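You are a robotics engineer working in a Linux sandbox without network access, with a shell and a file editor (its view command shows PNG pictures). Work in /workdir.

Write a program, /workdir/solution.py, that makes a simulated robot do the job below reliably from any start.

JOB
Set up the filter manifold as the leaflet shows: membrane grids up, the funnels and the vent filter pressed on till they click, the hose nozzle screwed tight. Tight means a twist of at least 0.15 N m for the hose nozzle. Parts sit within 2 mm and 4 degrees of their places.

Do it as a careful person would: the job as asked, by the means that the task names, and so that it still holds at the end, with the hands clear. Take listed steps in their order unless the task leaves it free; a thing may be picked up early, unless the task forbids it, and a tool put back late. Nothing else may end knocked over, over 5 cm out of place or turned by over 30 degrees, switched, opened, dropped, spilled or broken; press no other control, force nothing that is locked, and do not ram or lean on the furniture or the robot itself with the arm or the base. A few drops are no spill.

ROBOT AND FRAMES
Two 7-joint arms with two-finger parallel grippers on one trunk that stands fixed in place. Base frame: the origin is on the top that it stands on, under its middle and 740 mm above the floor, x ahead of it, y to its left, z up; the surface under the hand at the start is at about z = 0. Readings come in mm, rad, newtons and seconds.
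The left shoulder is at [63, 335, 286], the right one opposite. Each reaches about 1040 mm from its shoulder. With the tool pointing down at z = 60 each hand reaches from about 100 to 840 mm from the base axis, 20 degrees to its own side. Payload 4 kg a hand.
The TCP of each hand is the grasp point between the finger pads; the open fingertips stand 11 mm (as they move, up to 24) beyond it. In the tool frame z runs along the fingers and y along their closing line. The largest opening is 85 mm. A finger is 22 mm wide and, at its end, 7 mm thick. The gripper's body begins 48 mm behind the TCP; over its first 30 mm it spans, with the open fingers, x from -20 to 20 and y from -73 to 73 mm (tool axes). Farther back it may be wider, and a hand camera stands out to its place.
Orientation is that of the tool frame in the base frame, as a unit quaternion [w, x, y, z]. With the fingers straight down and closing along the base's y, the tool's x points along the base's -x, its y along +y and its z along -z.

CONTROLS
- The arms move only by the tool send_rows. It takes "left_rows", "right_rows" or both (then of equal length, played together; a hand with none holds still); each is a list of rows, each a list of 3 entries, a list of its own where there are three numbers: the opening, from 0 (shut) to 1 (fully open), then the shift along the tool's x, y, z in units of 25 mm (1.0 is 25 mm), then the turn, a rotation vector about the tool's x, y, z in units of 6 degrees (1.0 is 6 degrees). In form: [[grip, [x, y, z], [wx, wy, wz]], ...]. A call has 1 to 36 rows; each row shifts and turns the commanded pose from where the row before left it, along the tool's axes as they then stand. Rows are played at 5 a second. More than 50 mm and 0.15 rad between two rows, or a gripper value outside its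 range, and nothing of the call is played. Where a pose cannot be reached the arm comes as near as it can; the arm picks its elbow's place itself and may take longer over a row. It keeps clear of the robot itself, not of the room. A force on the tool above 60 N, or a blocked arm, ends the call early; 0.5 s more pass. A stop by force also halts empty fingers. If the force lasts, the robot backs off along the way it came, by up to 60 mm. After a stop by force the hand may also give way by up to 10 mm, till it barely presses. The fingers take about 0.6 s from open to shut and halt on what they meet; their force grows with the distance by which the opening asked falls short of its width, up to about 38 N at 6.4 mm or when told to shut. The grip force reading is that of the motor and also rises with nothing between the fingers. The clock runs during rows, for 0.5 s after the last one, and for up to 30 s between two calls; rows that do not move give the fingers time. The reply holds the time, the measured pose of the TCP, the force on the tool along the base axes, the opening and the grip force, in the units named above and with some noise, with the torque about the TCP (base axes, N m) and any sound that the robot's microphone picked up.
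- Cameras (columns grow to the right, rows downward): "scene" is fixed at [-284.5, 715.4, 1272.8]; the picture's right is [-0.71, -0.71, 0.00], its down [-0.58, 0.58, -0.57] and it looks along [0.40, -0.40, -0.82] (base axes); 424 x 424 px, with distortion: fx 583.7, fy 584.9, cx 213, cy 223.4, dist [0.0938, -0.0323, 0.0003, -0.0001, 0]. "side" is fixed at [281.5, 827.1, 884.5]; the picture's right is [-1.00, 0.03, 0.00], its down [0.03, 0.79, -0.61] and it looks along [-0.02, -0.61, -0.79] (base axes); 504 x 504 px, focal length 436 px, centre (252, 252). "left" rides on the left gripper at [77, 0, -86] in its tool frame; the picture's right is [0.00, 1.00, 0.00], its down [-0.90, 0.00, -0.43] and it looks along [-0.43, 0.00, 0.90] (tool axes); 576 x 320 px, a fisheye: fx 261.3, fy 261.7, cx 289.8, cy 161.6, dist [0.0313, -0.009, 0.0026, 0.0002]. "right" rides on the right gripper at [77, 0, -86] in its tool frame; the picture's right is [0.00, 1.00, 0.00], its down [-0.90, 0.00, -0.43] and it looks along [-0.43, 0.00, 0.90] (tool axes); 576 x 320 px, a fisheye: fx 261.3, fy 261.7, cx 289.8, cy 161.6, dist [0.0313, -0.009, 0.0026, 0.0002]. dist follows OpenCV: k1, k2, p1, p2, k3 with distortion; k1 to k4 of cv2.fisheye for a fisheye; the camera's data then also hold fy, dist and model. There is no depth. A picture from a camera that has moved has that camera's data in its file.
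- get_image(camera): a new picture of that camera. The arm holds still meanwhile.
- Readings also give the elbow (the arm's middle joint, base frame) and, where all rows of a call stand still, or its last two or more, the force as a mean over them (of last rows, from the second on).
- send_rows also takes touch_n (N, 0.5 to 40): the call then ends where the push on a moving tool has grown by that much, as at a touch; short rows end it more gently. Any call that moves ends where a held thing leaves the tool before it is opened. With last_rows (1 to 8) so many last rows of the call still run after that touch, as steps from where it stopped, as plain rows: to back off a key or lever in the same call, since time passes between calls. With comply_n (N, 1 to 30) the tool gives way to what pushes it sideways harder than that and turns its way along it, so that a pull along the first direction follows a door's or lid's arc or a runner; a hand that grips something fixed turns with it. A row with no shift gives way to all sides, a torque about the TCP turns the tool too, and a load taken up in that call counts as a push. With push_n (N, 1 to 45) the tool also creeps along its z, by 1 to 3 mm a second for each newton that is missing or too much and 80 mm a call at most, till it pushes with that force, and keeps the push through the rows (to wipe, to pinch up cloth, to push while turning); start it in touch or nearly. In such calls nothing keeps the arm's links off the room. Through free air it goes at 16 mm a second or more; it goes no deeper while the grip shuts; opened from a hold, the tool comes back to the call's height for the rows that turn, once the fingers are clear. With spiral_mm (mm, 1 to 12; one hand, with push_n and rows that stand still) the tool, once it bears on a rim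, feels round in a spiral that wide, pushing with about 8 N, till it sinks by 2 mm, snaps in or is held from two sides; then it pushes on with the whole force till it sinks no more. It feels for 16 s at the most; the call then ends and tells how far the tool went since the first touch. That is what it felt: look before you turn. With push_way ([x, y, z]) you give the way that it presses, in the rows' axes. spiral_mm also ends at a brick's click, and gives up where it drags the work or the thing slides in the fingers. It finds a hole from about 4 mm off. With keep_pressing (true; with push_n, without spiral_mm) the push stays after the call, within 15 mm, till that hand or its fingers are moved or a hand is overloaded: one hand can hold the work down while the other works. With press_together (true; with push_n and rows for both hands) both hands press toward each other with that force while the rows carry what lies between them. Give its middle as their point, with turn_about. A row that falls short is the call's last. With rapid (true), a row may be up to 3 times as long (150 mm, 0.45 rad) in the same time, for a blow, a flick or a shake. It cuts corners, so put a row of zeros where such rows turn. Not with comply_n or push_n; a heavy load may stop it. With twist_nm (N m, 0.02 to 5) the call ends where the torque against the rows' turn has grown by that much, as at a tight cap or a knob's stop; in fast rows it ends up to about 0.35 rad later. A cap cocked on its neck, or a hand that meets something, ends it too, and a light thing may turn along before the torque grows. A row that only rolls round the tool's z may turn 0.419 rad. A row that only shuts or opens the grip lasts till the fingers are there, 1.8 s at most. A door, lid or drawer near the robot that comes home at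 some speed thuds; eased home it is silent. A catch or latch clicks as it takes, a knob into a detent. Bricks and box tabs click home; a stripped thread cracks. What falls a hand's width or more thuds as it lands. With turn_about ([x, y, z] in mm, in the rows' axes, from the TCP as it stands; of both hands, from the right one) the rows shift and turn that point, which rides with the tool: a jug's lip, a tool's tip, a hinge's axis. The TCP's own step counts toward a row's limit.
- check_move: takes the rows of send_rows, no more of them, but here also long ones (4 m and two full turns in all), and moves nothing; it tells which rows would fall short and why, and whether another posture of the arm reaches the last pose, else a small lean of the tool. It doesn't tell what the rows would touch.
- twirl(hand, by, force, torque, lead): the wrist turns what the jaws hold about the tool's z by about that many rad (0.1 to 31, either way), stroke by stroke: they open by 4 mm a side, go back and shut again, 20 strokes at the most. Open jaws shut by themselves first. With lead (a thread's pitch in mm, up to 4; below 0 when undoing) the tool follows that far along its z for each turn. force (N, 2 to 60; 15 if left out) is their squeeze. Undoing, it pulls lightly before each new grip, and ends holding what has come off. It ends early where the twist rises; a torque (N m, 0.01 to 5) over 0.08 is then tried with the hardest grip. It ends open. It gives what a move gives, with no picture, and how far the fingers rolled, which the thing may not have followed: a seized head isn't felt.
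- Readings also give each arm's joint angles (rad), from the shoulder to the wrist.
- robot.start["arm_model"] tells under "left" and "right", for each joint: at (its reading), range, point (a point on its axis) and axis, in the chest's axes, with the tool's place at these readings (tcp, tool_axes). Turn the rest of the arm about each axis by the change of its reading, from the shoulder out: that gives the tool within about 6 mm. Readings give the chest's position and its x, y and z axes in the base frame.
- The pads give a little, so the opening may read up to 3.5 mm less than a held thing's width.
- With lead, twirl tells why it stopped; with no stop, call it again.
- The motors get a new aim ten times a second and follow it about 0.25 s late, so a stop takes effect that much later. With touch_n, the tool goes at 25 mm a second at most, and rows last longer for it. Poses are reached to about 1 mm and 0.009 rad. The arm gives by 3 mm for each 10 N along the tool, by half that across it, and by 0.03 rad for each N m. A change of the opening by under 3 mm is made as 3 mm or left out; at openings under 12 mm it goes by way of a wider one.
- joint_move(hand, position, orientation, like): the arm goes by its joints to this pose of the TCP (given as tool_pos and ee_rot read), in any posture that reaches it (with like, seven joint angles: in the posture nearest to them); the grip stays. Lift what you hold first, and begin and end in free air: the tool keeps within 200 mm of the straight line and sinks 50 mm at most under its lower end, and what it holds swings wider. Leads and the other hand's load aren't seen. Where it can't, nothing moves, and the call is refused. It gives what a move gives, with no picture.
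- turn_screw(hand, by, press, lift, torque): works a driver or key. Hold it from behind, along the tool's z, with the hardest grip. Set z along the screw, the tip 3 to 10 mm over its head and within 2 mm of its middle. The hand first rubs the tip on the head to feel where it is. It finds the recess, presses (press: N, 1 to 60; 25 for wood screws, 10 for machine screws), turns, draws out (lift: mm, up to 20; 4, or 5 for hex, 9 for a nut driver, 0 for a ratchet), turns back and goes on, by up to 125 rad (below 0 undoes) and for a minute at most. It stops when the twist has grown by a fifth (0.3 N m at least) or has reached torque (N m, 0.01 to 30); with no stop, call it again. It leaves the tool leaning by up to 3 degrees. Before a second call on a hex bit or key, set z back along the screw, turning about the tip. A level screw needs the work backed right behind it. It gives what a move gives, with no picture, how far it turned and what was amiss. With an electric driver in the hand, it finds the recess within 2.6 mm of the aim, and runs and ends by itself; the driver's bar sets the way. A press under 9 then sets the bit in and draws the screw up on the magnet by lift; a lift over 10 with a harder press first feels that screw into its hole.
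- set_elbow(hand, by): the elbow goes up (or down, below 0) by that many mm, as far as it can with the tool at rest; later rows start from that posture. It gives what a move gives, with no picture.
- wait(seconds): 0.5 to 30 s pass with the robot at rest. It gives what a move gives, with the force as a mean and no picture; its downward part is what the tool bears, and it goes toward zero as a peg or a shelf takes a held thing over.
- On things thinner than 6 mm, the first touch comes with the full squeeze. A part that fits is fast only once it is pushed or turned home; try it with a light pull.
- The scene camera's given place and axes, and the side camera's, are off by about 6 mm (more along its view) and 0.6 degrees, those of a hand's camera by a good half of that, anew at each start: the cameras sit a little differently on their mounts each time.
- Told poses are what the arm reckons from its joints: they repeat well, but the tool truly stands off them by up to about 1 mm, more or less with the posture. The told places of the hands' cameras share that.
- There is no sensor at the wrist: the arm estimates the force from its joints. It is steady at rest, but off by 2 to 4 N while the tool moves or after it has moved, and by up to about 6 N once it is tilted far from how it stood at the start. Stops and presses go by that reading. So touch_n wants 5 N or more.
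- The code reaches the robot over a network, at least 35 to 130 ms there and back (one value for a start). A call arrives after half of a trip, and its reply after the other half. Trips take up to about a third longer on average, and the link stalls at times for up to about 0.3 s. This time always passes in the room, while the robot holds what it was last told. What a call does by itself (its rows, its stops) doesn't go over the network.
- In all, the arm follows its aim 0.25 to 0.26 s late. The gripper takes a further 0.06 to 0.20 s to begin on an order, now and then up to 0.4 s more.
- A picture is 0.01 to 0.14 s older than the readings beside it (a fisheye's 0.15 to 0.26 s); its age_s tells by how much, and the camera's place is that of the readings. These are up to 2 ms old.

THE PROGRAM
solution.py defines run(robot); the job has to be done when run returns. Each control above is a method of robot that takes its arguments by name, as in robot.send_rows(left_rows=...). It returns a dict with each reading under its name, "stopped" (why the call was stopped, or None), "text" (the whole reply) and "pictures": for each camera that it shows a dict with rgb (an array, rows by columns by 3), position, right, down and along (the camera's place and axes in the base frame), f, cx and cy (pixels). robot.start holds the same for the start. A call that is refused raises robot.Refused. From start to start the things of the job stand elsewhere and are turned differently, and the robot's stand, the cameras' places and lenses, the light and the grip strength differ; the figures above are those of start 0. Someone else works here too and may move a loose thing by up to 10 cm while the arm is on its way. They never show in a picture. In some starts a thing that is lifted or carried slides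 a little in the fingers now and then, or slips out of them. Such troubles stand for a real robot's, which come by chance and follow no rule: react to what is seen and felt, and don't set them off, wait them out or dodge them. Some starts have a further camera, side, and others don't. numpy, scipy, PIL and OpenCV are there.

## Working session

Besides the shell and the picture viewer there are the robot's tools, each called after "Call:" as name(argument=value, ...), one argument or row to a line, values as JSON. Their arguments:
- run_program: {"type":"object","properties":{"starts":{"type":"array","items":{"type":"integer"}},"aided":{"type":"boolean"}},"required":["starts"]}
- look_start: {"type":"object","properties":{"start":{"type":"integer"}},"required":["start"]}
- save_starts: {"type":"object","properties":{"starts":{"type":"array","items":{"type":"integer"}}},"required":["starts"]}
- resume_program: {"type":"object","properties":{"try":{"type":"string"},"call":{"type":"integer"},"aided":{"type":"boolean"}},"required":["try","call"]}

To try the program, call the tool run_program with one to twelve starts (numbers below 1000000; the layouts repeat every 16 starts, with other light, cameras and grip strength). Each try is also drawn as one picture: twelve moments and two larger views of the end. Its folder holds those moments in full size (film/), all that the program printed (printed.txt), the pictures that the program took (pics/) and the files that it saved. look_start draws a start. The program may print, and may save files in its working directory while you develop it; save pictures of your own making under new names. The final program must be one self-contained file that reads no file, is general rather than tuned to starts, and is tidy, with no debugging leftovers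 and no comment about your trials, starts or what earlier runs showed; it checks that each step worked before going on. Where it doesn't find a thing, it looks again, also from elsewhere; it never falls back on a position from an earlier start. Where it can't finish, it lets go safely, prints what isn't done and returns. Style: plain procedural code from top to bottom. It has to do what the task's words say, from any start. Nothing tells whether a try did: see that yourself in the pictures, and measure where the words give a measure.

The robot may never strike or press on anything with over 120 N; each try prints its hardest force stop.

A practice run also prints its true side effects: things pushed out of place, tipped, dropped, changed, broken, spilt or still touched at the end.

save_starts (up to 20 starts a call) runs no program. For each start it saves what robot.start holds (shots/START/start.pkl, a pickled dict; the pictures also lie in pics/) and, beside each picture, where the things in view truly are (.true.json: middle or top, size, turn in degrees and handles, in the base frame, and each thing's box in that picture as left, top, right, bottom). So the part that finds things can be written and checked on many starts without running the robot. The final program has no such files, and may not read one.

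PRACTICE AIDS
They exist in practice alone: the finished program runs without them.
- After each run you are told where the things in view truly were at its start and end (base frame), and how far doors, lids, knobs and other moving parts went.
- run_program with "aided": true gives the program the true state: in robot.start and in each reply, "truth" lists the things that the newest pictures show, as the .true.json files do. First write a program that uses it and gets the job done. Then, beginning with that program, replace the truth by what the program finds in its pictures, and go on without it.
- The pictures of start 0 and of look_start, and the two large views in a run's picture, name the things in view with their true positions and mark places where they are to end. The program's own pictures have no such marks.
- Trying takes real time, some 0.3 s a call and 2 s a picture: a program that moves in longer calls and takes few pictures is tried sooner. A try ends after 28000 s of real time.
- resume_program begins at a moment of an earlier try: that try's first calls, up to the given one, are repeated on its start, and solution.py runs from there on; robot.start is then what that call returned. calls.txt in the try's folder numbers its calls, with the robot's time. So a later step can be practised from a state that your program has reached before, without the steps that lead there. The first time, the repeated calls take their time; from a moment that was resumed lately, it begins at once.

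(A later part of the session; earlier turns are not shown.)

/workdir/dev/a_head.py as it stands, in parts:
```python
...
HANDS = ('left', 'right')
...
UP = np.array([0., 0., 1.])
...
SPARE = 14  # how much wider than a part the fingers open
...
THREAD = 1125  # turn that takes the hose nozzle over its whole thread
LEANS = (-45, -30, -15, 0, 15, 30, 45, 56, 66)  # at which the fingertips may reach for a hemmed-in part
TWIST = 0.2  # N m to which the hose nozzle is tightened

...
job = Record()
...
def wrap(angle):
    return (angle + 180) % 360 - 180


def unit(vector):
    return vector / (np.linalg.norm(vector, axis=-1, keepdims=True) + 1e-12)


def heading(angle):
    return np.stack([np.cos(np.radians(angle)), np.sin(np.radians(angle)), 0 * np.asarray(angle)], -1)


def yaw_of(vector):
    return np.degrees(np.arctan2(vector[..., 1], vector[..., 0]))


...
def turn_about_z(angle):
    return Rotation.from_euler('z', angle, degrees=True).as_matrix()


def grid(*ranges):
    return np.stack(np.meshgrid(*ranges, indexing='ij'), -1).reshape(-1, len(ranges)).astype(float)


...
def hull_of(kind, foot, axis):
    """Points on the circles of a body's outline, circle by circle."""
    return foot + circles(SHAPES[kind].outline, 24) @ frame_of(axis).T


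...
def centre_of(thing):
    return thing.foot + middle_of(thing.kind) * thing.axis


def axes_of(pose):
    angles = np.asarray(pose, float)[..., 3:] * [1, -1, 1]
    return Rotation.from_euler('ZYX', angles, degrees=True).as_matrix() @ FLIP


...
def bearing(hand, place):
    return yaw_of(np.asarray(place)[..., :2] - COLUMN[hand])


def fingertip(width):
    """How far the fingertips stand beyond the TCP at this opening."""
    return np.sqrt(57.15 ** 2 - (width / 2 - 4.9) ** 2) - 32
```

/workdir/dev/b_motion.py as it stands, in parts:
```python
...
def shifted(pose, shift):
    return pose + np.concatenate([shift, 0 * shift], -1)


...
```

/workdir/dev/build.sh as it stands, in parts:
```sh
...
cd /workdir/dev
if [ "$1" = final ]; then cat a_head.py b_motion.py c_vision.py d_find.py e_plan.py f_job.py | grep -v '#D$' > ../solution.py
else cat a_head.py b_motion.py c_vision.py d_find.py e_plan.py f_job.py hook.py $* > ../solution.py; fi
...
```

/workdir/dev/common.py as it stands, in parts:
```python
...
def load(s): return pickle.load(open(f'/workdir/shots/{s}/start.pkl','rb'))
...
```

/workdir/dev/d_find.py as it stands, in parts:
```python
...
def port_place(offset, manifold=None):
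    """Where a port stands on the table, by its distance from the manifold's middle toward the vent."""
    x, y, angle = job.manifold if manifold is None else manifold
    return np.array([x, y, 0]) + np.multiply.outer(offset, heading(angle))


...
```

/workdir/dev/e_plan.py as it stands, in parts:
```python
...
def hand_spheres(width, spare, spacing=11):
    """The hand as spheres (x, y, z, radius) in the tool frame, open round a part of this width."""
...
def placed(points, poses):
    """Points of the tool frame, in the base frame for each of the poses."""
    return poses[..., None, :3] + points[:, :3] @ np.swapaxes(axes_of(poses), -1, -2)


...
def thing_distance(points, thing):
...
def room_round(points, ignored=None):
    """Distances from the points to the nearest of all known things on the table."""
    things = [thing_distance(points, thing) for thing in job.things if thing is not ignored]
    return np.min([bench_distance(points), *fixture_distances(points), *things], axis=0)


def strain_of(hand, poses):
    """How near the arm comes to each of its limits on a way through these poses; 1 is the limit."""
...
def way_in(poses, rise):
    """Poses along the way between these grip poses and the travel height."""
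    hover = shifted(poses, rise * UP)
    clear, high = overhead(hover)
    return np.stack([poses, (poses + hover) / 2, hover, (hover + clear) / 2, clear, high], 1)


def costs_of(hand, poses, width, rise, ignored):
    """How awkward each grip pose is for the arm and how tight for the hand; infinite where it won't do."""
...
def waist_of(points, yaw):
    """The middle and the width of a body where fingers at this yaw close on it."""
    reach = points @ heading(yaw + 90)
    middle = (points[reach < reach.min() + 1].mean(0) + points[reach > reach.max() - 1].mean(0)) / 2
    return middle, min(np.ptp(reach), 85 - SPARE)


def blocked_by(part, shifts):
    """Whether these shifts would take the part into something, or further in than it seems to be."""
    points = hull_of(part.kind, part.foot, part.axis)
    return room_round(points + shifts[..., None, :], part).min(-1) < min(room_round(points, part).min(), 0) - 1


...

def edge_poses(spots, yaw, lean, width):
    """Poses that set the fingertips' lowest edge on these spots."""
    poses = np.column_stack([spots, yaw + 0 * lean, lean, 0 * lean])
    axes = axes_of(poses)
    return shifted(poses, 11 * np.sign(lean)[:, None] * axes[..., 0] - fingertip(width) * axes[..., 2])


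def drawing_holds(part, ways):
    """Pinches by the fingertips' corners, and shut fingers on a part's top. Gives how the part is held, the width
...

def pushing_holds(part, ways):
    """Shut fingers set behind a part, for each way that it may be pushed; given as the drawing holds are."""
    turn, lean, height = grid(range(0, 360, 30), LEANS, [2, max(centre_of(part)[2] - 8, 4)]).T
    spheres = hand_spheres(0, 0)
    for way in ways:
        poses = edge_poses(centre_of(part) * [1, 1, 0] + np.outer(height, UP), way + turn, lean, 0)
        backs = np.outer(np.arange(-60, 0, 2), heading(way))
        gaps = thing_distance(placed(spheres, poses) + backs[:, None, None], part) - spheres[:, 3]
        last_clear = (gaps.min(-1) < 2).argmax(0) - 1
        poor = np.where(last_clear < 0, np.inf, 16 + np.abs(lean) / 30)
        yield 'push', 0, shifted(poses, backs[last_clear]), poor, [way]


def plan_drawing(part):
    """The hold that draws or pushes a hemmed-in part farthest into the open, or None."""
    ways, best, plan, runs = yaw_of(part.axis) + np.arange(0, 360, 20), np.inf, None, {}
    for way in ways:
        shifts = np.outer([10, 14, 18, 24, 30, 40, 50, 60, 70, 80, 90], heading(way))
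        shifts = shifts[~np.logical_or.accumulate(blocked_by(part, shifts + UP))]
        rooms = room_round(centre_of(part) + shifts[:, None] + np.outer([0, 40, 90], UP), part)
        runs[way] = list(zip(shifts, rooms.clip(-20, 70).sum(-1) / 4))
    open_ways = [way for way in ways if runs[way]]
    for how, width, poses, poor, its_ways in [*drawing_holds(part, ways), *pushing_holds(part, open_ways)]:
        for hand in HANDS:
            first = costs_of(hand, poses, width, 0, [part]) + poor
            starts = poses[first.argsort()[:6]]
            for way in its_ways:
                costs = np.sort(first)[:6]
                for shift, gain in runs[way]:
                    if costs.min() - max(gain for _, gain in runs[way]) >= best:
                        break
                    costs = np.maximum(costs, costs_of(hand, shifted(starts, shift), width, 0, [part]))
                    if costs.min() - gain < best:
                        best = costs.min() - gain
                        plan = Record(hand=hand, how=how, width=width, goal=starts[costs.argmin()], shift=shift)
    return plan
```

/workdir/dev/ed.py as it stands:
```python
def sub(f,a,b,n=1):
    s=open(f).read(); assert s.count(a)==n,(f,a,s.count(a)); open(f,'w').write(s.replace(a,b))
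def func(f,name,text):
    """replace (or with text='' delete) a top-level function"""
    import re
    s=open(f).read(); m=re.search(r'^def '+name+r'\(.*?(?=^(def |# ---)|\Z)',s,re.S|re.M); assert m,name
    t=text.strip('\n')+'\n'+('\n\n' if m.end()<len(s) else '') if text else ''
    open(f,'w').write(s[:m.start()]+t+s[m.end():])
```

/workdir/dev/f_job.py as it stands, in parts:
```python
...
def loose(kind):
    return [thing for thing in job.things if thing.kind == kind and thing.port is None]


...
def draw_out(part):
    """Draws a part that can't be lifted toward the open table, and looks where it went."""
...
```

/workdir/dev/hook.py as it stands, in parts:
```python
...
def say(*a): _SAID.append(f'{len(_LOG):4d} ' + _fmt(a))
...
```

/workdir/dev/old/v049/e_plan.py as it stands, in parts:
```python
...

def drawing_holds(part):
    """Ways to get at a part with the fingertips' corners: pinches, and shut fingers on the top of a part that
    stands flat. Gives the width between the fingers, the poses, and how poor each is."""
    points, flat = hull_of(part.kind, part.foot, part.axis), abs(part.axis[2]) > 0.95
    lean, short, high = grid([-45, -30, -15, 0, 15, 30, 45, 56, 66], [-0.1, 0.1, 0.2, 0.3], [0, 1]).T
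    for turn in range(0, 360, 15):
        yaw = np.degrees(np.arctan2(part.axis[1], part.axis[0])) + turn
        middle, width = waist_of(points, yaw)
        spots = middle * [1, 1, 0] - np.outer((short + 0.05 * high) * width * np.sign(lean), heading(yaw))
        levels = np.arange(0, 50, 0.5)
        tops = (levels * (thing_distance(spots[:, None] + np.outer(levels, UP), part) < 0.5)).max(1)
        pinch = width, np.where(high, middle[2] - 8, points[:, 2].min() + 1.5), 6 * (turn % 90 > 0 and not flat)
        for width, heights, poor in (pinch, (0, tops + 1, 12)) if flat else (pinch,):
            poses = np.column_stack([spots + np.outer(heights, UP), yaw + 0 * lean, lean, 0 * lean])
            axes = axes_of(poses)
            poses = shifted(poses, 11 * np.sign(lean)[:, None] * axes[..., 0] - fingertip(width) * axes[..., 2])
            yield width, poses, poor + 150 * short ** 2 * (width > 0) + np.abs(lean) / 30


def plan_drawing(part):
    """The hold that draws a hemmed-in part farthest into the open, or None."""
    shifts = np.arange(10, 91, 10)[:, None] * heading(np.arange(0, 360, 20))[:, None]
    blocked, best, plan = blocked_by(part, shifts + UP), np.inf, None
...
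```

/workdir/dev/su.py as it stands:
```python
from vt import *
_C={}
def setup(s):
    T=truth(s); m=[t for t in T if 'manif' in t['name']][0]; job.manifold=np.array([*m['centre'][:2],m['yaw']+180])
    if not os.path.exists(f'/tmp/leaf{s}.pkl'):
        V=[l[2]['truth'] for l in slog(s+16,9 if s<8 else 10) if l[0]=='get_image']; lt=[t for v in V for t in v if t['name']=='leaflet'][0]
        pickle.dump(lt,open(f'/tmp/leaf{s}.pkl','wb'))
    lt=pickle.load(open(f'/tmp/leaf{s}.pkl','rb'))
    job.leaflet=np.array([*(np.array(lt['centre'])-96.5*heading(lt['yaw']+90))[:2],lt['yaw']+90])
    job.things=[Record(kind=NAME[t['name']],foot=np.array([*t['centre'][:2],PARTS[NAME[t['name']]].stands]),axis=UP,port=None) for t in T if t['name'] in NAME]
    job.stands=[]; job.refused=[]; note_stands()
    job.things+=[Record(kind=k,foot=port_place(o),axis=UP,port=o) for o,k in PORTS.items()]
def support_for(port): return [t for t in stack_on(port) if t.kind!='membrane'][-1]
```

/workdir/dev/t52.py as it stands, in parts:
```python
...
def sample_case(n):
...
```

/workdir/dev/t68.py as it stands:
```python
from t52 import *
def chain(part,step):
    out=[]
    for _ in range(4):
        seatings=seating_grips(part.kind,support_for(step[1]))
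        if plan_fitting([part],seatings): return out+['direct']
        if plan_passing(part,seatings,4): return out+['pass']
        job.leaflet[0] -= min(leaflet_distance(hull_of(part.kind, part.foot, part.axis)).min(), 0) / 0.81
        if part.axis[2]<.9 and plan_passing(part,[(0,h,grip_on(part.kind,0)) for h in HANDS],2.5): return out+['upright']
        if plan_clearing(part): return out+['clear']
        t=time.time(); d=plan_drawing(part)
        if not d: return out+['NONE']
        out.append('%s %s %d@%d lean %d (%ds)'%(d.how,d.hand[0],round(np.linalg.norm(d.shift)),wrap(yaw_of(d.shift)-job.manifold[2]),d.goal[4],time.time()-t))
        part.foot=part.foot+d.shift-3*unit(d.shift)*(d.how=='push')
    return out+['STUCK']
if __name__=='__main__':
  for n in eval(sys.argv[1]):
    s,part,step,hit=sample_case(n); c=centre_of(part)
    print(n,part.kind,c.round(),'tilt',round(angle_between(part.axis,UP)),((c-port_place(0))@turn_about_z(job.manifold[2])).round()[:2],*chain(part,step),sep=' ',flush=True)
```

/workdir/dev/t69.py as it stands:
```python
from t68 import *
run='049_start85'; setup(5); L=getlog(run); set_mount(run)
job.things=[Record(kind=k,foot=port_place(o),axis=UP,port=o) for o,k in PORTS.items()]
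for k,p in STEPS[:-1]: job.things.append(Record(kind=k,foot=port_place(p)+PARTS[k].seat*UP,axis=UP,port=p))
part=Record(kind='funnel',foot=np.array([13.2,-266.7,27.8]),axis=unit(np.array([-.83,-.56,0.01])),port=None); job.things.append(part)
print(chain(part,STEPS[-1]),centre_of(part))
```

```bash
cd /workdir/dev; export OMP_NUM_THREADS=1 OPENBLAS_NUM_THREADS=1; cat > t70.py <<'E'
from t52 import *
names=['span-','span+','out','swing','twist','bend','roll','wound']
for n in eval(sys.argv[1]):
    s,part,step,hit=sample_case(n); c=centre_of(part); Y=turn_about_z(job.manifold[2])
    print(n,s,part.kind,c.round(),((c-port_place(0))@Y).round()[:2],'axis',(part.axis@Y).round(2),'step',step)
    rows=[]
    for how,width,poses,poor,_ in drawing_holds(part,[0]):
        ok=np.isfinite(poor); poses=poses[ok]; poor=poor[ok]
        if not len(poses): continue
        ways=way_in(poses,0); sp=hand_spheres(width,SPARE*(width>0))
        pts=placed(sp,ways.reshape(-1,6)).reshape(len(ways),-1,len(sp),3)
        room=np.minimum(room_round(pts,part),pts[...,2])-sp[:,3]
        for hand in HANDS:
            st=np.column_stack([strain_of(hand,ways),((np.abs(wrap(ways[:,-1,3]-bearing(hand,ways[:,-1])))-80)/70).clip(0)])
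            for i in range(len(poses)):
                r=room[i].min(); k=np.unravel_index(room[i].argmin(),room[i].shape)
                rows.append((max(1-r,0)+20*max(st[i].max()-1,0),how,hand,round(wrap(poses[i,3]-job.manifold[2])),poses[i,4],round(r,1),sp[k[1]].round().tolist(),k[0],names[st[i].argmax()],st[i].max().round(2),round(poor[i],1)))
    for r in sorted(rows,key=lambda r:r[0])[:3]: print('    ',*[round(x,1) if isinstance(x,float) else x for x in r])
E
python3 t70.py '[1119,1157,1153,1190,1208,1170,1188,1258,1247,1053,1055,1210,1044,1144]'
```

```text
1119 13 bung [260. 357.  17.] [145.  12.] axis [-0.09  1.    0.  ] step ('bung', -100)
     5.3 press left -40 -15.0 -4.3 [4.0, 7.0, -1.0, 8.0] 0 span- 0.8 12.5
     6.0 press left -55 -15.0 -5.0 [4.0, -18.0, -23.0, 15.0] 0 span- 0.6 12.5
     6.3 press right -40 66.0 -2.1 [11.0, 7.0, 25.0, 0.0] 0 roll 1.2 14.2
1157 5 bung [190. 264.  17.] [102.  15.] axis [-0.9   0.44  0.  ] step ('bung', 100)
     9.1 pinch left -146 -30.0 -8.1 [-11.0, -20.0, -10.0, 0.0] 0 bend 0.2 13.0
     9.1 pinch right -146 -30.0 -8.1 [-11.0, -20.0, -10.0, 0.0] 0 wound 0.8 13.0
     9.1 pinch right 34 30.0 -8.1 [11.0, 20.0, -10.0, 0.0] 0 roll 0.4 13.0
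1153 0 bung [208. 248.  17.] [142.  12.] axis [-0.05  1.    0.  ] step ('bung', 0)
     7.5 press right -27 15.0 -6.5 [4.0, 7.0, -1.0, 8.0] 0 span- 0.0 12.5
     7.6 press right 123 0.0 -6.6 [-4.0, -7.0, -1.0, 8.0] 0 wound 0.8 12.0
     7.6 press right -57 0.0 -6.6 [4.0, 7.0, -1.0, 8.0] 0 span+ 0.7 12.0
1190 9 bung [189. -25.  17.] [109.  14.] axis [-0.44  0.9   0.  ] step ('bung', 0)
     5.8 pinch right -139 -30.0 -4.8 [0.0, 0.0, -105.0, 43.0] 0 twist 0.5 20.5
     7.8 pinch left -79 15.0 -6.8 [4.0, 44.0, -25.0, 15.0] 0 roll 0.6 20.0
     7.8 pinch right -79 15.0 -6.8 [4.0, 44.0, -25.0, 15.0] 0 roll 0.7 20.0
1208 11 bung [218.  21.  17.] [22. 13.] axis [0.31 0.95 0.  ] step ('bung', 0)
     2.0 pinch right -108 30.0 -1.0 [4.0, -31.0, -2.0, 8.0] 0 roll 0.9 14.5
     2.0 pinch right 72 -30.0 -1.0 [-4.0, 31.0, -2.0, 8.0] 0 swing 0.6 14.5
     2.2 pinch left 87 -15.0 -1.2 [-4.0, 44.0, -25.0, 15.0] 0 wound 0.5 20.0
1170 9 bung [168. -97.  17.] [35. 27.] axis [ 0.1  -0.99  0.  ] step ('bung', -100)
     0.7 pinch left -84 30.0 1.5 [-11.0, 17.0, 24.0, 0.0] 0 swing 1.0 7.0
     0.7 pinch left 96 -30.0 1.5 [11.0, 17.0, 24.0, 0.0] 0 swing 1.0 7.0
     0.9 pinch left -84 30.0 1.6 [11.0, 31.0, 2.0, 0.0] 0 swing 1.0 7.0
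1188 5 bung [181. 305.  14.] [142.  27.] axis [0. 0. 1.] step ('bung', 100)
     4.1 press right -11 15.0 -3.1 [4.0, 7.0, -1.0, 8.0] 0 span+ 0.2 12.5
     5.0 press right -11 15.0 -4.0 [-4.0, 18.0, -23.0, 15.0] 0 span+ 0.2 12.5
     5.0 press right 4 15.0 -4.0 [4.0, 18.0, -23.0, 15.0] 0 span+ 0.2 12.5
1258 0 bung [209. 223.  16.] [116.   9.] axis [0.27 0.89 0.38] step ('bung', -100)
     5.0 pinch left -152 -30.0 -4.0 [0.0, 0.0, -105.0, 43.0] 0 bend 0.3 20.5
     5.0 pinch right -152 -30.0 -4.0 [0.0, 0.0, -105.0, 43.0] 0 wound 0.8 20.5
     5.0 pinch right 28 30.0 -4.0 [0.0, 0.0, -105.0, 43.0] 0 roll 0.5 20.5
1247 13 filter base [234. 321.  24.] [107.  35.] axis [0.22 0.82 0.53] step ('filter base', 0)
     8.1 pinch left -135 66.0 -0.6 [0.0, -50.0, -68.0, 22.0] 0 roll 1.3 14.2
     9.3 pinch left -135 66.0 -1.7 [-4.0, -49.0, -26.0, 15.0] 0 roll 1.3 14.2
     9.6 pinch left -135 66.0 -2.2 [0.0, -50.0, -68.0, 22.0] 0 roll 1.3 9.7
1053 4 filter base [169.  10.  24.] [-9. 35.] axis [-0.67  0.52  0.53] step ('filter base', 0)
     0.6 pinch right -113 30.0 0.4 [4.0, -52.0, -27.0, 15.0] 0 roll 1.0 20.5
     0.6 pinch right 67 -30.0 0.4 [-4.0, 52.0, -27.0, 15.0] 0 swing 0.6 20.5
     1.0 pinch right -98 30.0 -0.0 [0.0, 0.0, -190.0, 50.0] 4 roll 1.0 8.5
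1055 7 filter base [267. 362.  24.] [152. -35.] axis [ 0.78 -0.35  0.53] step ('filter base', 0)
     0 pinch left -114 -30.0 1.5 [11.0, 27.0, 21.0, 0.0] 0 bend 0.3 14.5
     0.5 pinch left -99 -30.0 0.5 [-4.0, -41.0, -5.0, 8.0] 0 bend 0.4 20.5
     0.8 pinch left -99 -30.0 0.2 [11.0, 27.0, 21.0, 0.0] 0 bend 0.4 20.5
1210 2 membrane [237. -19.   3.] [-125.   15.] axis [ 0.  0. -1.] step ('membrane', -100)
     1.9 press right -121 45.0 0.8 [77.0, 0.0, -86.0, 22.0] 0 roll 1.1 13.5
     2.7 press right -121 45.0 -0.0 [77.0, 0.0, -86.0, 22.0] 0 roll 1.1 13.5
     2.8 press right 44 -45.0 -1.8 [-4.0, 18.0, -23.0, 15.0] 0 bend 0.8 13.5
1044 4 hose nozzle [ 192. -159.   14.] [-169.  -23.] axis [-0.14 -0.99  0.  ] step ('hose nozzle', -165)
     0.3 pinch left 127 56.0 0.7 [11.0, -36.0, 23.0, 0.0] 0 roll 0.9 21.4
     2.0 pinch left 127 56.0 -1.0 [11.0, -36.0, 23.0, 0.0] 0 roll 0.9 21.4
     2.9 pinch left -53 -45.0 -1.9 [-11.0, 36.0, 23.0, 0.0] 0 bend 0.2 21.0
1144 7 bung [134. 323.  16.] [99. 94.] axis [-0.85  0.38  0.38] step ('bung', -100)
     1.8 pinch right -114 -15.0 -0.8 [-32.0, 0.0, -100.0, 28.0] 0 span+ 0.8 14.0
     3.6 pinch right -114 -15.0 -2.6 [-32.0, 0.0, -100.0, 28.0] 0 span+ 0.8 14.0
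     5.0 pinch right -129 -15.0 -4.0 [77.0, 0.0, -86.0, 22.0] 0 wound 0.6 20.0
```

```bash
cd /workdir/dev; cp e_plan.py /tmp/e_plan_push2.py; cat > /tmp/e4.py <<'E'
from ed import *
sub('a_head.py','''LEANS = (-45, -30, -15, 0, 15, 30, 45, 56, 66)  # at which the fingertips may reach for a hemmed-in part
''','')
func('e_plan.py','pushing_holds','')
func('e_plan.py','edge_poses','')
func('e_plan.py','drawing_holds','''
def drawing_holds(part):
    """Ways to get at a part with the fingertips' corners: pinches, and shut fingers on a level top.
    Gives the width between the fingers, the poses, and how poor each is."""
    points, flat = hull_of(part.kind, part.foot, part.axis), abs(part.axis[2]) > 0.95
    lean, short, high = grid(np.linspace(-51, 66, 14).round(), [-0.1, 0.1, 0.2, 0.3], [0, 1]).T
    for turn in range(0, 360, 15):
        yaw = yaw_of(part.axis) + turn
        middle, width = waist_of(points, yaw)
        spots = middle - np.outer((short + 0.05 * high) * width * np.sign(lean), heading(yaw))
        spots[:, 2] = np.where(high, middle[2] - 8, points[:, 2].min() + 1.5)
        holds = [(width, spots, 150 * short ** 2 + 6 * (turn % 90 > 0 and not flat))]
        if flat or abs(part.axis[2]) < 0.1:
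            tops = spots.copy() if flat else centre_of(part) + np.outer(short * width * (2 * high - 1), part.axis)
            tops[:, 2] = points[:, 2].max()
            holds.append((0, tops + UP, np.where(thing_distance(tops, part) < 1.5, 12, np.inf)))
        for width, spots, poor in holds:
            poses = np.column_stack([spots, yaw + 0 * lean, lean, 0 * lean])
            axes = axes_of(poses)
            poses = shifted(poses, 11 * np.sign(lean)[:, None] * axes[..., 0] - fingertip(width) * axes[..., 2])
            yield width, poses, poor + np.abs(lean) / 30
''')
func('e_plan.py','plan_drawing','''
def plan_drawing(part):
    """The hold that draws a hemmed-in part farthest into the open, or None.
    Under shut fingers a lying part goes only lengthwise."""
    shifts = np.arange(10, 91, 10)[:, None] * heading(yaw_of(part.axis) + np.arange(0, 360, 20))[:, None]
    blocked, ends, best, plan = blocked_by(part, shifts + UP), centre_of(part) + shifts, np.inf, None
    gains = room_round(ends[:, :, None] + np.outer([0, 40, 90], UP), part).clip(-20, 70).sum(-1) / 4
    ways = list(zip(shifts, blocked, gains + np.minimum(ends[..., 0], 130) / 2))
    for width, poses, poor in drawing_holds(part):
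        for hand in HANDS:
            first = costs_of(hand, poses, width, 0, [part]) + poor
            starts = poses[first.argsort()[:6]]
            for way in ways if width or abs(part.axis[2]) > 0.95 else ways[::9]:
                costs = np.sort(first)[:6]
                for shift, stop, gain in zip(*way):
                    if stop or costs.min() - way[2].max() >= best:
                        break
                    costs = np.maximum(costs, costs_of(hand, shifted(starts, shift), width, 0, [part]))
                    if costs.min() - gain < best:
                        best = costs.min() - gain
                        plan = Record(hand=hand, width=width, goal=starts[costs.argmin()], shift=shift)
    return plan
''')
sub('t68.py',"d.how,d.hand[0]","'pinch' if d.width else 'press',d.hand[0]")
sub('t68.py',"-3*unit(d.shift)*(d.how=='push')","")
E
PYTHONPATH=. python3 /tmp/e4.py
export OMP_NUM_THREADS=1 OPENBLAS_NUM_THREADS=1; N=$(cat /tmp/none.txt)
(python3 t68.py "[$N][::2]" > /tmp/o0.txt & python3 t68.py "[$N][1::2]" > /tmp/o1.txt; wait); cat /tmp/o0.txt /tmp/o1.txt; python3 t69.py
```

```text
1008 bung [177. 185.  14.] tilt 0 [21. 22.] pinch r 60@94 lean -24 (5s) direct
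1042 funnel [ 186. -358.   28.] tilt 89 [-156.   54.] press r 40@27 lean -51 (3s) press r 10@27 lean -42 (4s) press r 10@-153 lean -42 (4s) press r 10@27 lean -42 (4s) STUCK
1051 bung [213. -14.  15.] tilt 180 [72. -1.] NONE
1055 filter base [267. 362.  24.] tilt 58 [152. -35.] pinch l 90@-164 lean -33 (2s) pass
1082 funnel [ 121. -267.   28.] tilt 89 [-139.   56.] press r 60@36 lean -42 (4s) clear
1119 bung [260. 357.  17.] tilt 90 [145.  12.] NONE
1144 bung [134. 323.  16.] tilt 68 [99. 94.] NONE
1157 bung [190. 264.  17.] tilt 90 [102.  15.] NONE
1170 bung [168. -97.  17.] tilt 90 [35. 27.] press l 50@96 lean -6 (6s) pass
1188 bung [181. 305.  14.] tilt 0 [142.  27.] NONE
1195 funnel [ 186. -347.   28.] tilt 89 [-145.   53.] press r 30@27 lean -51 (3s) press r 90@27 lean -42 (4s) clear
1201 bung [254. 264.  15.] tilt 180 [166. -11.] NONE
1209 membrane [192.  15.   3.] tilt 180 [-88.   3.] NONE
1221 filter base [163. -89.   7.] tilt 180 [-106.   20.] press l 70@42 lean 3 (7s) pass
1242 bung [191. 273.  15.] tilt 180 [56. 32.] press r 80@136 lean 3 (5s) pass
1258 bung [209. 223.  16.] tilt 68 [116.   9.] NONE
1018 membrane [247.  73.   3.] tilt 180 [-25.   6.] NONE
1044 hose nozzle [ 192. -159.   14.] tilt 90 [-169.  -23.] NONE
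1053 filter base [169.  10.  24.] tilt 58 [-9. 35.] NONE
1060 funnel [ 216. -210.   28.] tilt 89 [-124.   10.] pinch l 20@-174 lean -42 (7s) pinch l 10@-94 lean -42 (6s) pinch r 10@46 lean -33 (6s) pinch l 10@146 lean -42 (6s) STUCK
1094 bung [233. 154.  15.] tilt 180 [156.   2.] NONE
1137 bung [238. 388.  17.] tilt 90 [173.  37.] press l 10@135 lean -15 (3s) press l 40@135 lean -24 (3s) press r 20@135 lean 21 (3s) clear
1153 bung [208. 248.  17.] tilt 90 [142.  12.] NONE
1161 bung [146. 354.  17.] tilt 90 [188.  65.] press l 90@34 lean -42 (3s) clear
1184 funnel [ 217. -133.   34.] tilt 0 [-47.   4.] NONE
1190 bung [189. -25.  17.] tilt 90 [109.  14.] NONE
1199 funnel [ 117. -277.   28.] tilt 89 [-149.   58.] press r 10@56 lean -51 (4s) press r 10@-124 lean -51 (4s) press r 10@56 lean -51 (4s) press r 10@-124 lean -51 (4s) STUCK
1208 bung [218.  21.  17.] tilt 90 [22. 13.] press r 80@72 lean 3 (7s) pass
1210 membrane [237. -19.   3.] tilt 180 [-125.   15.] NONE
1238 funnel [ 133. -390.   28.] tilt 89 [-260.   31.] pinch r 10@-144 lean -33 (2s) pinch r 50@-84 lean -33 (2s) clear
1247 filter base [234. 321.  24.] tilt 58 [107.  35.] NONE
1290 membrane [ 180. -191.    3.] tilt 180 [-57.   5.] NONE
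['press r 90@-52 lean -51 (1s)', 'pass'] [  59.62 -235.38   28.14]
```

```bash
cd /workdir/dev; sed -i 's/np.linspace(-51, 66, 14).round()/np.arange(-48, 65, 8)/' e_plan.py; export OMP_NUM_THREADS=1; python3 t69.py; cat mkreplay.sh x_replay.py build.sh; sed -n '640,650p' ../runs/049_start85/calls.txt | cut -c1-150
```

```text
['pinch l 90@-32 lean -8 (2s)', 'pass'] [  37.91 -212.9    28.14]
#!/bin/bash
# usage: mkreplay.sh RUN CALL [experiment files]: a build that replays the log of RUN up to CALL, then goes on with the robot
cd /workdir/dev
cat > x_replay.py <<F

_run_live = run
def run(robot):
    old = _pickle.load(open('/workdir/runs/$1/log.pkl', 'rb'))[:$2 + 1]
    fake = _types.SimpleNamespace(start=old.pop(0)[2], Refused=robot.Refused)
    def make(name):
        def call(**k):
            if not old: return getattr(robot, name)(**k)
            if old[0][0] != name and name == 'joint_move': raise robot.Refused('replayed')
            n, _, r, _ = old.pop(0)
            assert n == name, (n, name, len(old))
            return r
        return call
    for n in ('send_rows', 'get_image', 'check_move', 'twirl', 'joint_move', 'set_elbow', 'wait'): setattr(fake, n, make(n))
    _run_live(fake)
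F
./build.sh "${@:3} x_replay.py"

_run_live = run
def run(robot):
    old = _pickle.load(open('/workdir/runs/043_start66/log.pkl', 'rb'))[:92 + 1]
    fake = _types.SimpleNamespace(start=old.pop(0)[2], Refused=robot.Refused)
    def make(name):
        def call(**k):
            if not old: return getattr(robot, name)(**k)
            if old[0][0] != name and name == 'joint_move': raise robot.Refused('replayed')
            n, _, r, _ = old.pop(0)
            assert n == name, (n, name, len(old))
            return r
        return call
    for n in ('send_rows', 'get_image', 'check_move', 'twirl', 'joint_move', 'set_elbow', 'wait'): setattr(fake, n, make(n))
    _run_live(fake)
#!/bin/bash
cd /workdir/dev
if [ "$1" = final ]; then cat a_head.py b_motion.py c_vision.py d_find.py e_plan.py f_job.py | grep -v '#D$' > ../solution.py
else cat a_head.py b_motion.py c_vision.py d_find.py e_plan.py f_job.py hook.py $* > ../solution.py; fi
python3 -m py_compile ../solution.py && wc -l ../solution.py
640 1169.1 s set_elbow
641 1171.0 s send_rows
642 1172.9 s set_elbow
643 1180.5 s send_rows
644 1182.8 s send_rows
645 1182.9 s get_image
646 1196.3 s send_rows
647 1198.1 s send_rows
648 1198.2 s get_image
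649 1205.0 s send_rows
650 1206.2 s send_rows
```

```bash
cd /workdir/dev; python3 - <<'E'
import re
s=open('old/v049/f_job.py').read()
out='THREAD = 1170\n'
for name in ('screw_home','measure_hold'):
    out+=re.search(r'^def '+name+r'\(.*?(?=^(def |# ---)|\Z)',s,re.S|re.M).group(0)
s=open('old/v049/e_plan.py').read()
open('x_old049.py','w').write('\n'+out)
E
./mkreplay.sh 049_start85 645 x_old049.py; grep -n "get_image" ../runs/049_start85/calls.txt | tail -32 | head -6; python3 - <<'E'
import pickle
L=pickle.load(open('/workdir/runs/049_start85/log.pkl','rb'))
print([(i,l[0]) for i,l in enumerate(L) if 640<=i<=650])
E
```

```text
1852 ../solution.py
630:630 1119.1 s get_image
633:633 1123.6 s get_image
636:636 1158.0 s get_image
645:645 1182.9 s get_image
648:648 1198.2 s get_image
651:651 1206.3 s get_image
[(640, 'set_elbow'), (641, 'send_rows'), (642, 'set_elbow'), (643, 'send_rows'), (644, 'send_rows'), (645, 'get_image'), (646, 'send_rows'), (647, 'send_rows'), (648, 'get_image'), (649, 'send_rows'), (650, 'send_rows')]
```

Call:
resume_program(
  try="049_start85",
  call=645,
  aided=true,
)

```text
start 85: the program ran to its end; ended at 1369 s after 72 calls; force stops 0; side effects: none; picture: runs/050_start85/film.png
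truly, at the start (base frame, mm): steel manifold middle [198.0, 162.0, 51.0], turned -94.0 degrees; rubber bung middle [181.0, 414.0, 15.0], turned -101.0 degrees; rubber bung middle [77.0, 493.0, 15.0], turned -75.0 degrees; rubber bung middle [178.0, 528.0, 15.0], turned -54.0 degrees; filter base middle [346.0, 591.0, 28.0], turned -118.0 degrees; filter base middle [316.0, 534.0, 28.0], turned -118.0 degrees; filter base middle [285.0, 476.0, 28.0], turned -118.0 degrees; membrane disc middle [304.0, -122.0, 25.0], turned -86.0 degrees; membrane disc middle [309.0, -187.0, 25.0], turned -86.0 degrees; membrane disc middle [314.0, -252.0, 25.0], turned -86.0 degrees; filter funnel middle [85.0, -105.0, 34.0], turned -71.0 degrees; filter funnel middle [216.0, -172.0, 34.0], turned -106.0 degrees; filter funnel middle [71.0, -222.0, 34.0], turned -70.0 degrees; vent filter middle [102.0, 583.0, 28.0], turned -98.0 degrees; hose nozzle middle [307.0, -38.0, 21.0], turned -60.0 degrees; leaflet middle [508.0, 148.0, 133.0], turned -91.0 degrees
truly, at the end (base frame, mm): steel manifold middle [198.0, 162.0, 51.0], turned -94.0 degrees; rubber bung middle [205.0, 262.0, 101.0], turned 157.0 degrees; rubber bung middle [198.0, 162.0, 101.0], turned -141.0 degrees; rubber bung middle [191.0, 62.0, 101.0], turned -106.0 degrees; filter base middle [191.0, 62.0, 111.0], turned 61.0 degrees; filter base middle [199.0, 162.0, 111.0], turned 137.0 degrees; filter base middle [205.0, 262.0, 111.0], turned -148.0 degrees; membrane disc middle [191.0, 62.0, 134.0], turned -161.0 degrees; membrane disc middle [199.0, 162.0, 134.0], turned -27.0 degrees; membrane disc middle [205.0, 262.0, 134.0], turned -10.0 degrees; filter funnel middle [191.0, 62.0, 161.0], turned 34.0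 degrees; filter funnel middle [199.0, 162.0, 161.0], turned 135.0 degrees; filter funnel middle [205.0, 262.0, 161.0], turned -149.0 degrees; vent filter middle [208.0, 327.0, 86.0], turned -54.0 degrees; hose nozzle middle [187.0, -3.0, 89.0], turned -29.0 degrees; vent block middle [102.0, 583.0, 9.0], turned -98.0 degrees
calls 716 pics 64 cpu 112
```

```bash
cd /workdir; sed -n '/^ 646/,$p' runs/050_start85/said.txt | cut -c1-200
```

```text
 646   examine funnel [2.0 -270.0 27.8] [13.5 -267.0 27.8] [-0.83 -0.56 0.01] 0.51 err [-1.7 -0.90 0.10] tilt 90 89
 646   ring 41.1 4.1
 646 funnel 100 None t 1182.8
 646   FREE UP None
 646   DRAW left [-21.4 -276.0 19.9 123.8 -8.0 0.00] [53.2 72.6 0.00] 68.3
 654   pinched [0.29 -0.26 0.25 -0.29 0.22 -0.31] 72.4 [0.60 0.00 0.60]
 655   drawn [-53.7 -73.8 -0.25 -0.29 0.22 -0.31] [-1.3 2.3 -1.9] None
 663   examine funnel [39.0 -212.2 28.5] [13.1 -237.6 27.9] [0.80 0.60 0.00] 0.43 err [-0.70 -1.2 0.00] tilt 90 89
 663   ring 6.3 43.9
 663 funnel 100 pass left 255.0 8.0 [51.0 -209.3 41.1 36.7 -14.8 0.00] 3.6 t 1251.1
 666   sight funnel [67.9 -197.7 28.5] [0.31 -0.75 -0.05] 0.42 err [-0.70 -1.4 0.40] tilt 90 89
 674   shut 55.5 34.9 [-2.5 -0.70 -0.40]
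 682   hold [0.90 -0.00 0.35] [-0.20 -0.18 -0.79] 0.60 0.58 55.5 err [-0.60 -0.00 0.90] tilt 68 68
 686   taken 56.0 [0.50 -0.60 0.30] 55.5
 689   REFUSED joint_move it found no way there; nothing moved [0 -18 -16 128 -74 45 -132]
 689   swing refused [290.0 -100.0 380.0 49.7 0.00 0.00]
 689   REFUSED joint_move it found no way there; nothing moved [0 -18 -16 128 -74 45 -132]
 689   swing refused [255.0 -100.0 380.0 49.7 0.00 0.00]
 691   carry 275
 694   hold [1.5 0.61 -0.64] [-0.02 0.12 -0.00] 0.62 0.69 55.2 err [-0.10 0.50 0.80] tilt 0 0
 694   support membrane [0.46 -0.65 -0.00] 0.89
 694   grid 24.3
 697   lowered [0.30 0.79 1.3 -0.24 -0.04 -0.04] [1.0 -1.5 -0.20] True False
 709   pressed 12 16.3 True
```

```bash
cd /workdir; grep -H "examine" runs/04[3-9]*/said.txt | grep "bung\|nozzle\|filter base" | grep "tilt \(8[5-9]\|9[0-5]\) " | cut -c1-190 | head; cd dev; cat > x_press.py <<'E'

_holds, _fit = drawing_holds, fit_part
_P = Record(left=2, on=False)
def drawing_holds(part):
    return [h for h in _holds(part) if h[0] == 0 or not _P.on]
def fit_part(kind, port):
    part = loose(kind)[-1]
    if _P.left and abs(part.axis[2]) < 0.1:
        _P.left -= 1; _P.on = True
        say('  before', centre_of(part))
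        draw_out(part); _P.on = False
    else: _fit(kind, port)
E
./mkreplay.sh 049_start85 645 x_old049.py x_press.py
```

```text
runs/043_start66/said.txt: 114   examine hose nozzle [479.0 13.5 15.9] [487.2 -3.8 13.7] [-0.49 0.87 0.00] 0.51 err [-1.0 0.50 -0.20] tilt 90 90
runs/043_start66/said.txt: 120   examine hose nozzle [478.7 11.5 14.1] [487.1 -3.7 13.4] [-0.49 0.87 -0.00] 0.45 err [-1.3 0.50 -0.60] tilt 90 90
runs/043_start66/said.txt: 126   examine hose nozzle [478.4 11.5 14.0] [486.9 -3.9 13.3] [-0.49 0.87 -0.01] 0.57 err [-1.3 0.50 -0.90] tilt 91 90
runs/043_start66/said.txt: 132   examine hose nozzle [478.4 11.4 14.0] [486.5 -3.5 12.1] [-0.48 0.88 0.00] 0.54 err [-1.5 1.0 -1.9] tilt 90 90
runs/043_start66/said.txt: 138   examine hose nozzle [478.2 11.9 14.1] [486.3 -3.5 12.6] [-0.47 0.88 0.00] 0.56 err [-1.5 1.1 -1.4] tilt 90 90
runs/043_start66/said.txt: 144   examine hose nozzle [478.1 12.0 14.0] [487.1 -3.8 13.4] [-0.49 0.87 -0.00] 0.61 err [-1.2 0.50 -0.60] tilt 90 90
runs/043_start66/said.txt: 150   examine hose nozzle [478.5 11.5 14.0] [487.0 -3.5 12.9] [-0.49 0.87 0.00] 0.59 err [-1.3 0.80 -1.1] tilt 90 90
runs/043_start66/said.txt: 156   examine hose nozzle [478.4 11.7 14.0] [487.2 -3.6 13.1] [-0.49 0.87 -0.01] 0.59 err [-1.0 0.80 -1.0] tilt 90 90
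runs/043_start66/said.txt: 162   examine hose nozzle [478.7 11.7 14.0] [487.0 -3.7 12.8] [-0.48 0.88 -0.01] 0.56 err [-1.1 0.70 -1.3] tilt 90 90
runs/043_start66/said.txt: 168   examine hose nozzle [478.5 11.7 14.0] [487.3 -3.6 13.1] [-0.49 0.87 -0.01] 0.59 err [-1.1 0.60 -1.0] tilt 90 90
1864 ../solution.py
```

Call:
resume_program(
  try="049_start85",
  call=645,
  aided=true,
)

```text
start 85: the program ran to its end; ended at 1539 s after 139 calls; force stops 0; side effects: none; picture: runs/051_start85/film.png
truly, at the start (base frame, mm): steel manifold middle [198.0, 162.0, 51.0], turned -94.0 degrees; rubber bung middle [181.0, 414.0, 15.0], turned -101.0 degrees; rubber bung middle [77.0, 493.0, 15.0], turned -75.0 degrees; rubber bung middle [178.0, 528.0, 15.0], turned -54.0 degrees; filter base middle [346.0, 591.0, 28.0], turned -118.0 degrees; filter base middle [316.0, 534.0, 28.0], turned -118.0 degrees; filter base middle [285.0, 476.0, 28.0], turned -118.0 degrees; membrane disc middle [304.0, -122.0, 25.0], turned -86.0 degrees; membrane disc middle [309.0, -187.0, 25.0], turned -86.0 degrees; membrane disc middle [314.0, -252.0, 25.0], turned -86.0 degrees; filter funnel middle [85.0, -105.0, 34.0], turned -71.0 degrees; filter funnel middle [216.0, -172.0, 34.0], turned -106.0 degrees; filter funnel middle [71.0, -222.0, 34.0], turned -70.0 degrees; vent filter middle [102.0, 583.0, 28.0], turned -98.0 degrees; hose nozzle middle [307.0, -38.0, 21.0], turned -60.0 degrees; leaflet middle [508.0, 148.0, 133.0], turned -91.0 degrees
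truly, at the end (base frame, mm): steel manifold middle [198.0, 162.0, 51.0], turned -94.0 degrees; rubber bung middle [205.0, 262.0, 101.0], turned 157.0 degrees; rubber bung middle [198.0, 162.0, 101.0], turned -141.0 degrees; rubber bung middle [191.0, 62.0, 101.0], turned -106.0 degrees; filter base middle [191.0, 62.0, 111.0], turned 61.0 degrees; filter base middle [199.0, 162.0, 111.0], turned 137.0 degrees; filter base middle [205.0, 262.0, 111.0], turned -148.0 degrees; membrane disc middle [191.0, 62.0, 134.0], turned -161.0 degrees; membrane disc middle [199.0, 162.0, 134.0], turned -27.0 degrees; membrane disc middle [205.0, 262.0, 134.0], turned -11.0 degrees; filter funnel middle [191.0, 62.0, 161.0], turned 34.0 degrees; filter funnel middle [199.0, 162.0, 161.0], turned 135.0 degrees; filter funnel middle [205.0, 262.0, 161.0], turned 90.0 degrees; vent filter middle [208.0, 327.0, 86.0], turned -54.0 degrees; hose nozzle middle [187.0, -3.0, 89.0], turned -29.0 degrees; vent block middle [102.0, 583.0, 9.0], turned -98.0 degrees
calls 783 pics 73 cpu 163
```

```bash
cd /workdir; sed -n '/^ 646/,$p' runs/051_start85/said.txt | cut -c1-200
```

```text
 646   examine funnel [2.0 -270.0 27.8] [13.5 -267.0 27.8] [-0.83 -0.56 0.01] 0.51 err [-1.7 -0.90 0.10] tilt 90 89
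 646   ring 41.1 4.1
 646   before [-14.7 -285.9 28.2]
 646   DRAW right [-15.7 -279.8 82.7 63.8 -48.0 0.00] [74.8 50.0 0.00] 0
 650   straighten [3 -3 70 103 3 78 -4] 0
 654   straightened [-10 -18 36 120 11 76 -19]
 661   lowered [0.81 -0.66 -2.8 0.03 -0.20 0.11] [1.1 0.80 1.1] True False
 662   pinched [-1.0 1.1 3.1 0.05 0.39 0.08] 0.00 [-1.2 2.8 3.7]
 663   drawn [-75.4 -48.6 5.3 -0.07 0.52 -0.04] [-3.9 -0.40 4.5] None
 671   examine funnel [60.7 -237.3 22.9] [75.9 -216.2 27.4] [-0.82 -0.58 -0.00] 0.51 err [-0.90 0.20 0.40] tilt 90 89
 671   ring 34.3 1.3
 671   before [48.1 -235.8 28.4]
 671   DRAW left [65.6 -223.5 85.0 20.2 -24.0 0.00] [73.6 51.8 0.00] 0
 673   straighten [137 -50 -43 117 -31 118 -175] 0
 677   straightened [175 -55 -40 118 -34 108 175]
 681   straighten [175 -57 -36 111 -33 117 172] 85
 684   straightened [175 -60 -36 118 -34 113 175]
 688   straighten [175 -63 -34 118 -33 116 175] 85
 691   straightened [175 -63 -34 118 -34 116 174]
 695   examine funnel [48.1 -235.8 28.4] [30.1 -253.8 -0.58] [0.00 0.00 1.0] 0.00 err [-18.9 -17.8 6.4] tilt 0 89
 695   straighten [176 -64 -32 119 -32 117 175] 85
 698   straightened [175 -64 -32 118 -33 118 175]
 710   likely 87 [4.0 -420.0 28.0] 0.40 [50.0 -240.0 28.0] 0.38 [104.0 -194.0 28.0] 0.37 [300.0 -154.0 28.0] 0.29 err [-0.90 0.20 35.4] tilt 0 89
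 716   examine funnel [4.0 -420.0 27.8] [10.5 -386.3 47.1] [0.15 -0.99 0.02] 0.26 err [-33.5 -183.9 20.6] tilt 89 89
 722   examine funnel [50.0 -240.0 27.8] [75.9 -216.5 27.0] [-0.82 -0.58 0.00] 0.50 err [-0.90 -0.20 0.00] tilt 90 89
 722   ring 36.4 1.8
 722 funnel 100 pass left 240.0 8.0 [61.6 -226.6 39.7 35.3 -30.0 0.00] 5.3 t 1404.7
 724   straighten [175 -36 -68 101 -34 94 49] 71
 727   straightened [175 -58 -39 118 -34 110 88]
 730   TRAVEL None [-126.1 -705.0 -205.1 -23.1 -26.8 -0.19] [176 -64 -33 118 -30 117 94]
 730 funnel 100 pass right 225.0 -8.0 [63.8 -225.1 37.6 35.3 -45.0 0.00] 5.9 t 1429.7
 730   straighten [176 -64 -33 118 -30 117 94] 71
 733   straightened [175 -64 -33 118 -33 118 94]
 736   straighten [-4 -2 64 103 2 78 -2] 71
 740   straightened [-10 -18 36 120 11 75 -19]
 743   sight funnel [77.9 -215.1 28.3] [2.1 1.4 -0.08] 0.60 err [1.1 1.4 1.3] tilt 90 89
 746   shut 53.6 34.5 [-1.9 3.0 -0.40]
 750   REFUSED joint_move it found no way there; nothing moved [174 -38 -67 100 -34 95 50]
 750   swing refused [339.0 107.2 459.7 -3.1 5.5 -67.1]
 750   REFUSED joint_move it found no way there; nothing moved [174 -38 -67 100 -34 95 50]
 750   swing refused [304.0 107.2 459.7 -3.1 5.5 -67.1]
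 755   hold [0.51 1.2 0.89] [-0.38 -0.16 -0.39] 0.52 0.53 53.6 err [-0.90 -2.5 -0.70] tilt 67 67
 761   taken 54.5 [-1.1 0.20 -2.5] 53.6
 765   carry 100
 768   hold [0.63 0.97 -1.5] [0.09 -0.22 -0.01] 0.58 0.58 54.5 err [-0.80 -1.8 -0.00] tilt 0 0
 768   support membrane [-0.82 -1.0 -0.01] 0.95
 768   grid 42.1
 771   lowered [-0.06 0.52 0.25 0.08 0.17 -0.38] [-1.1 0.10 0.60] True False
 777   pressed 6 18.0 True
```

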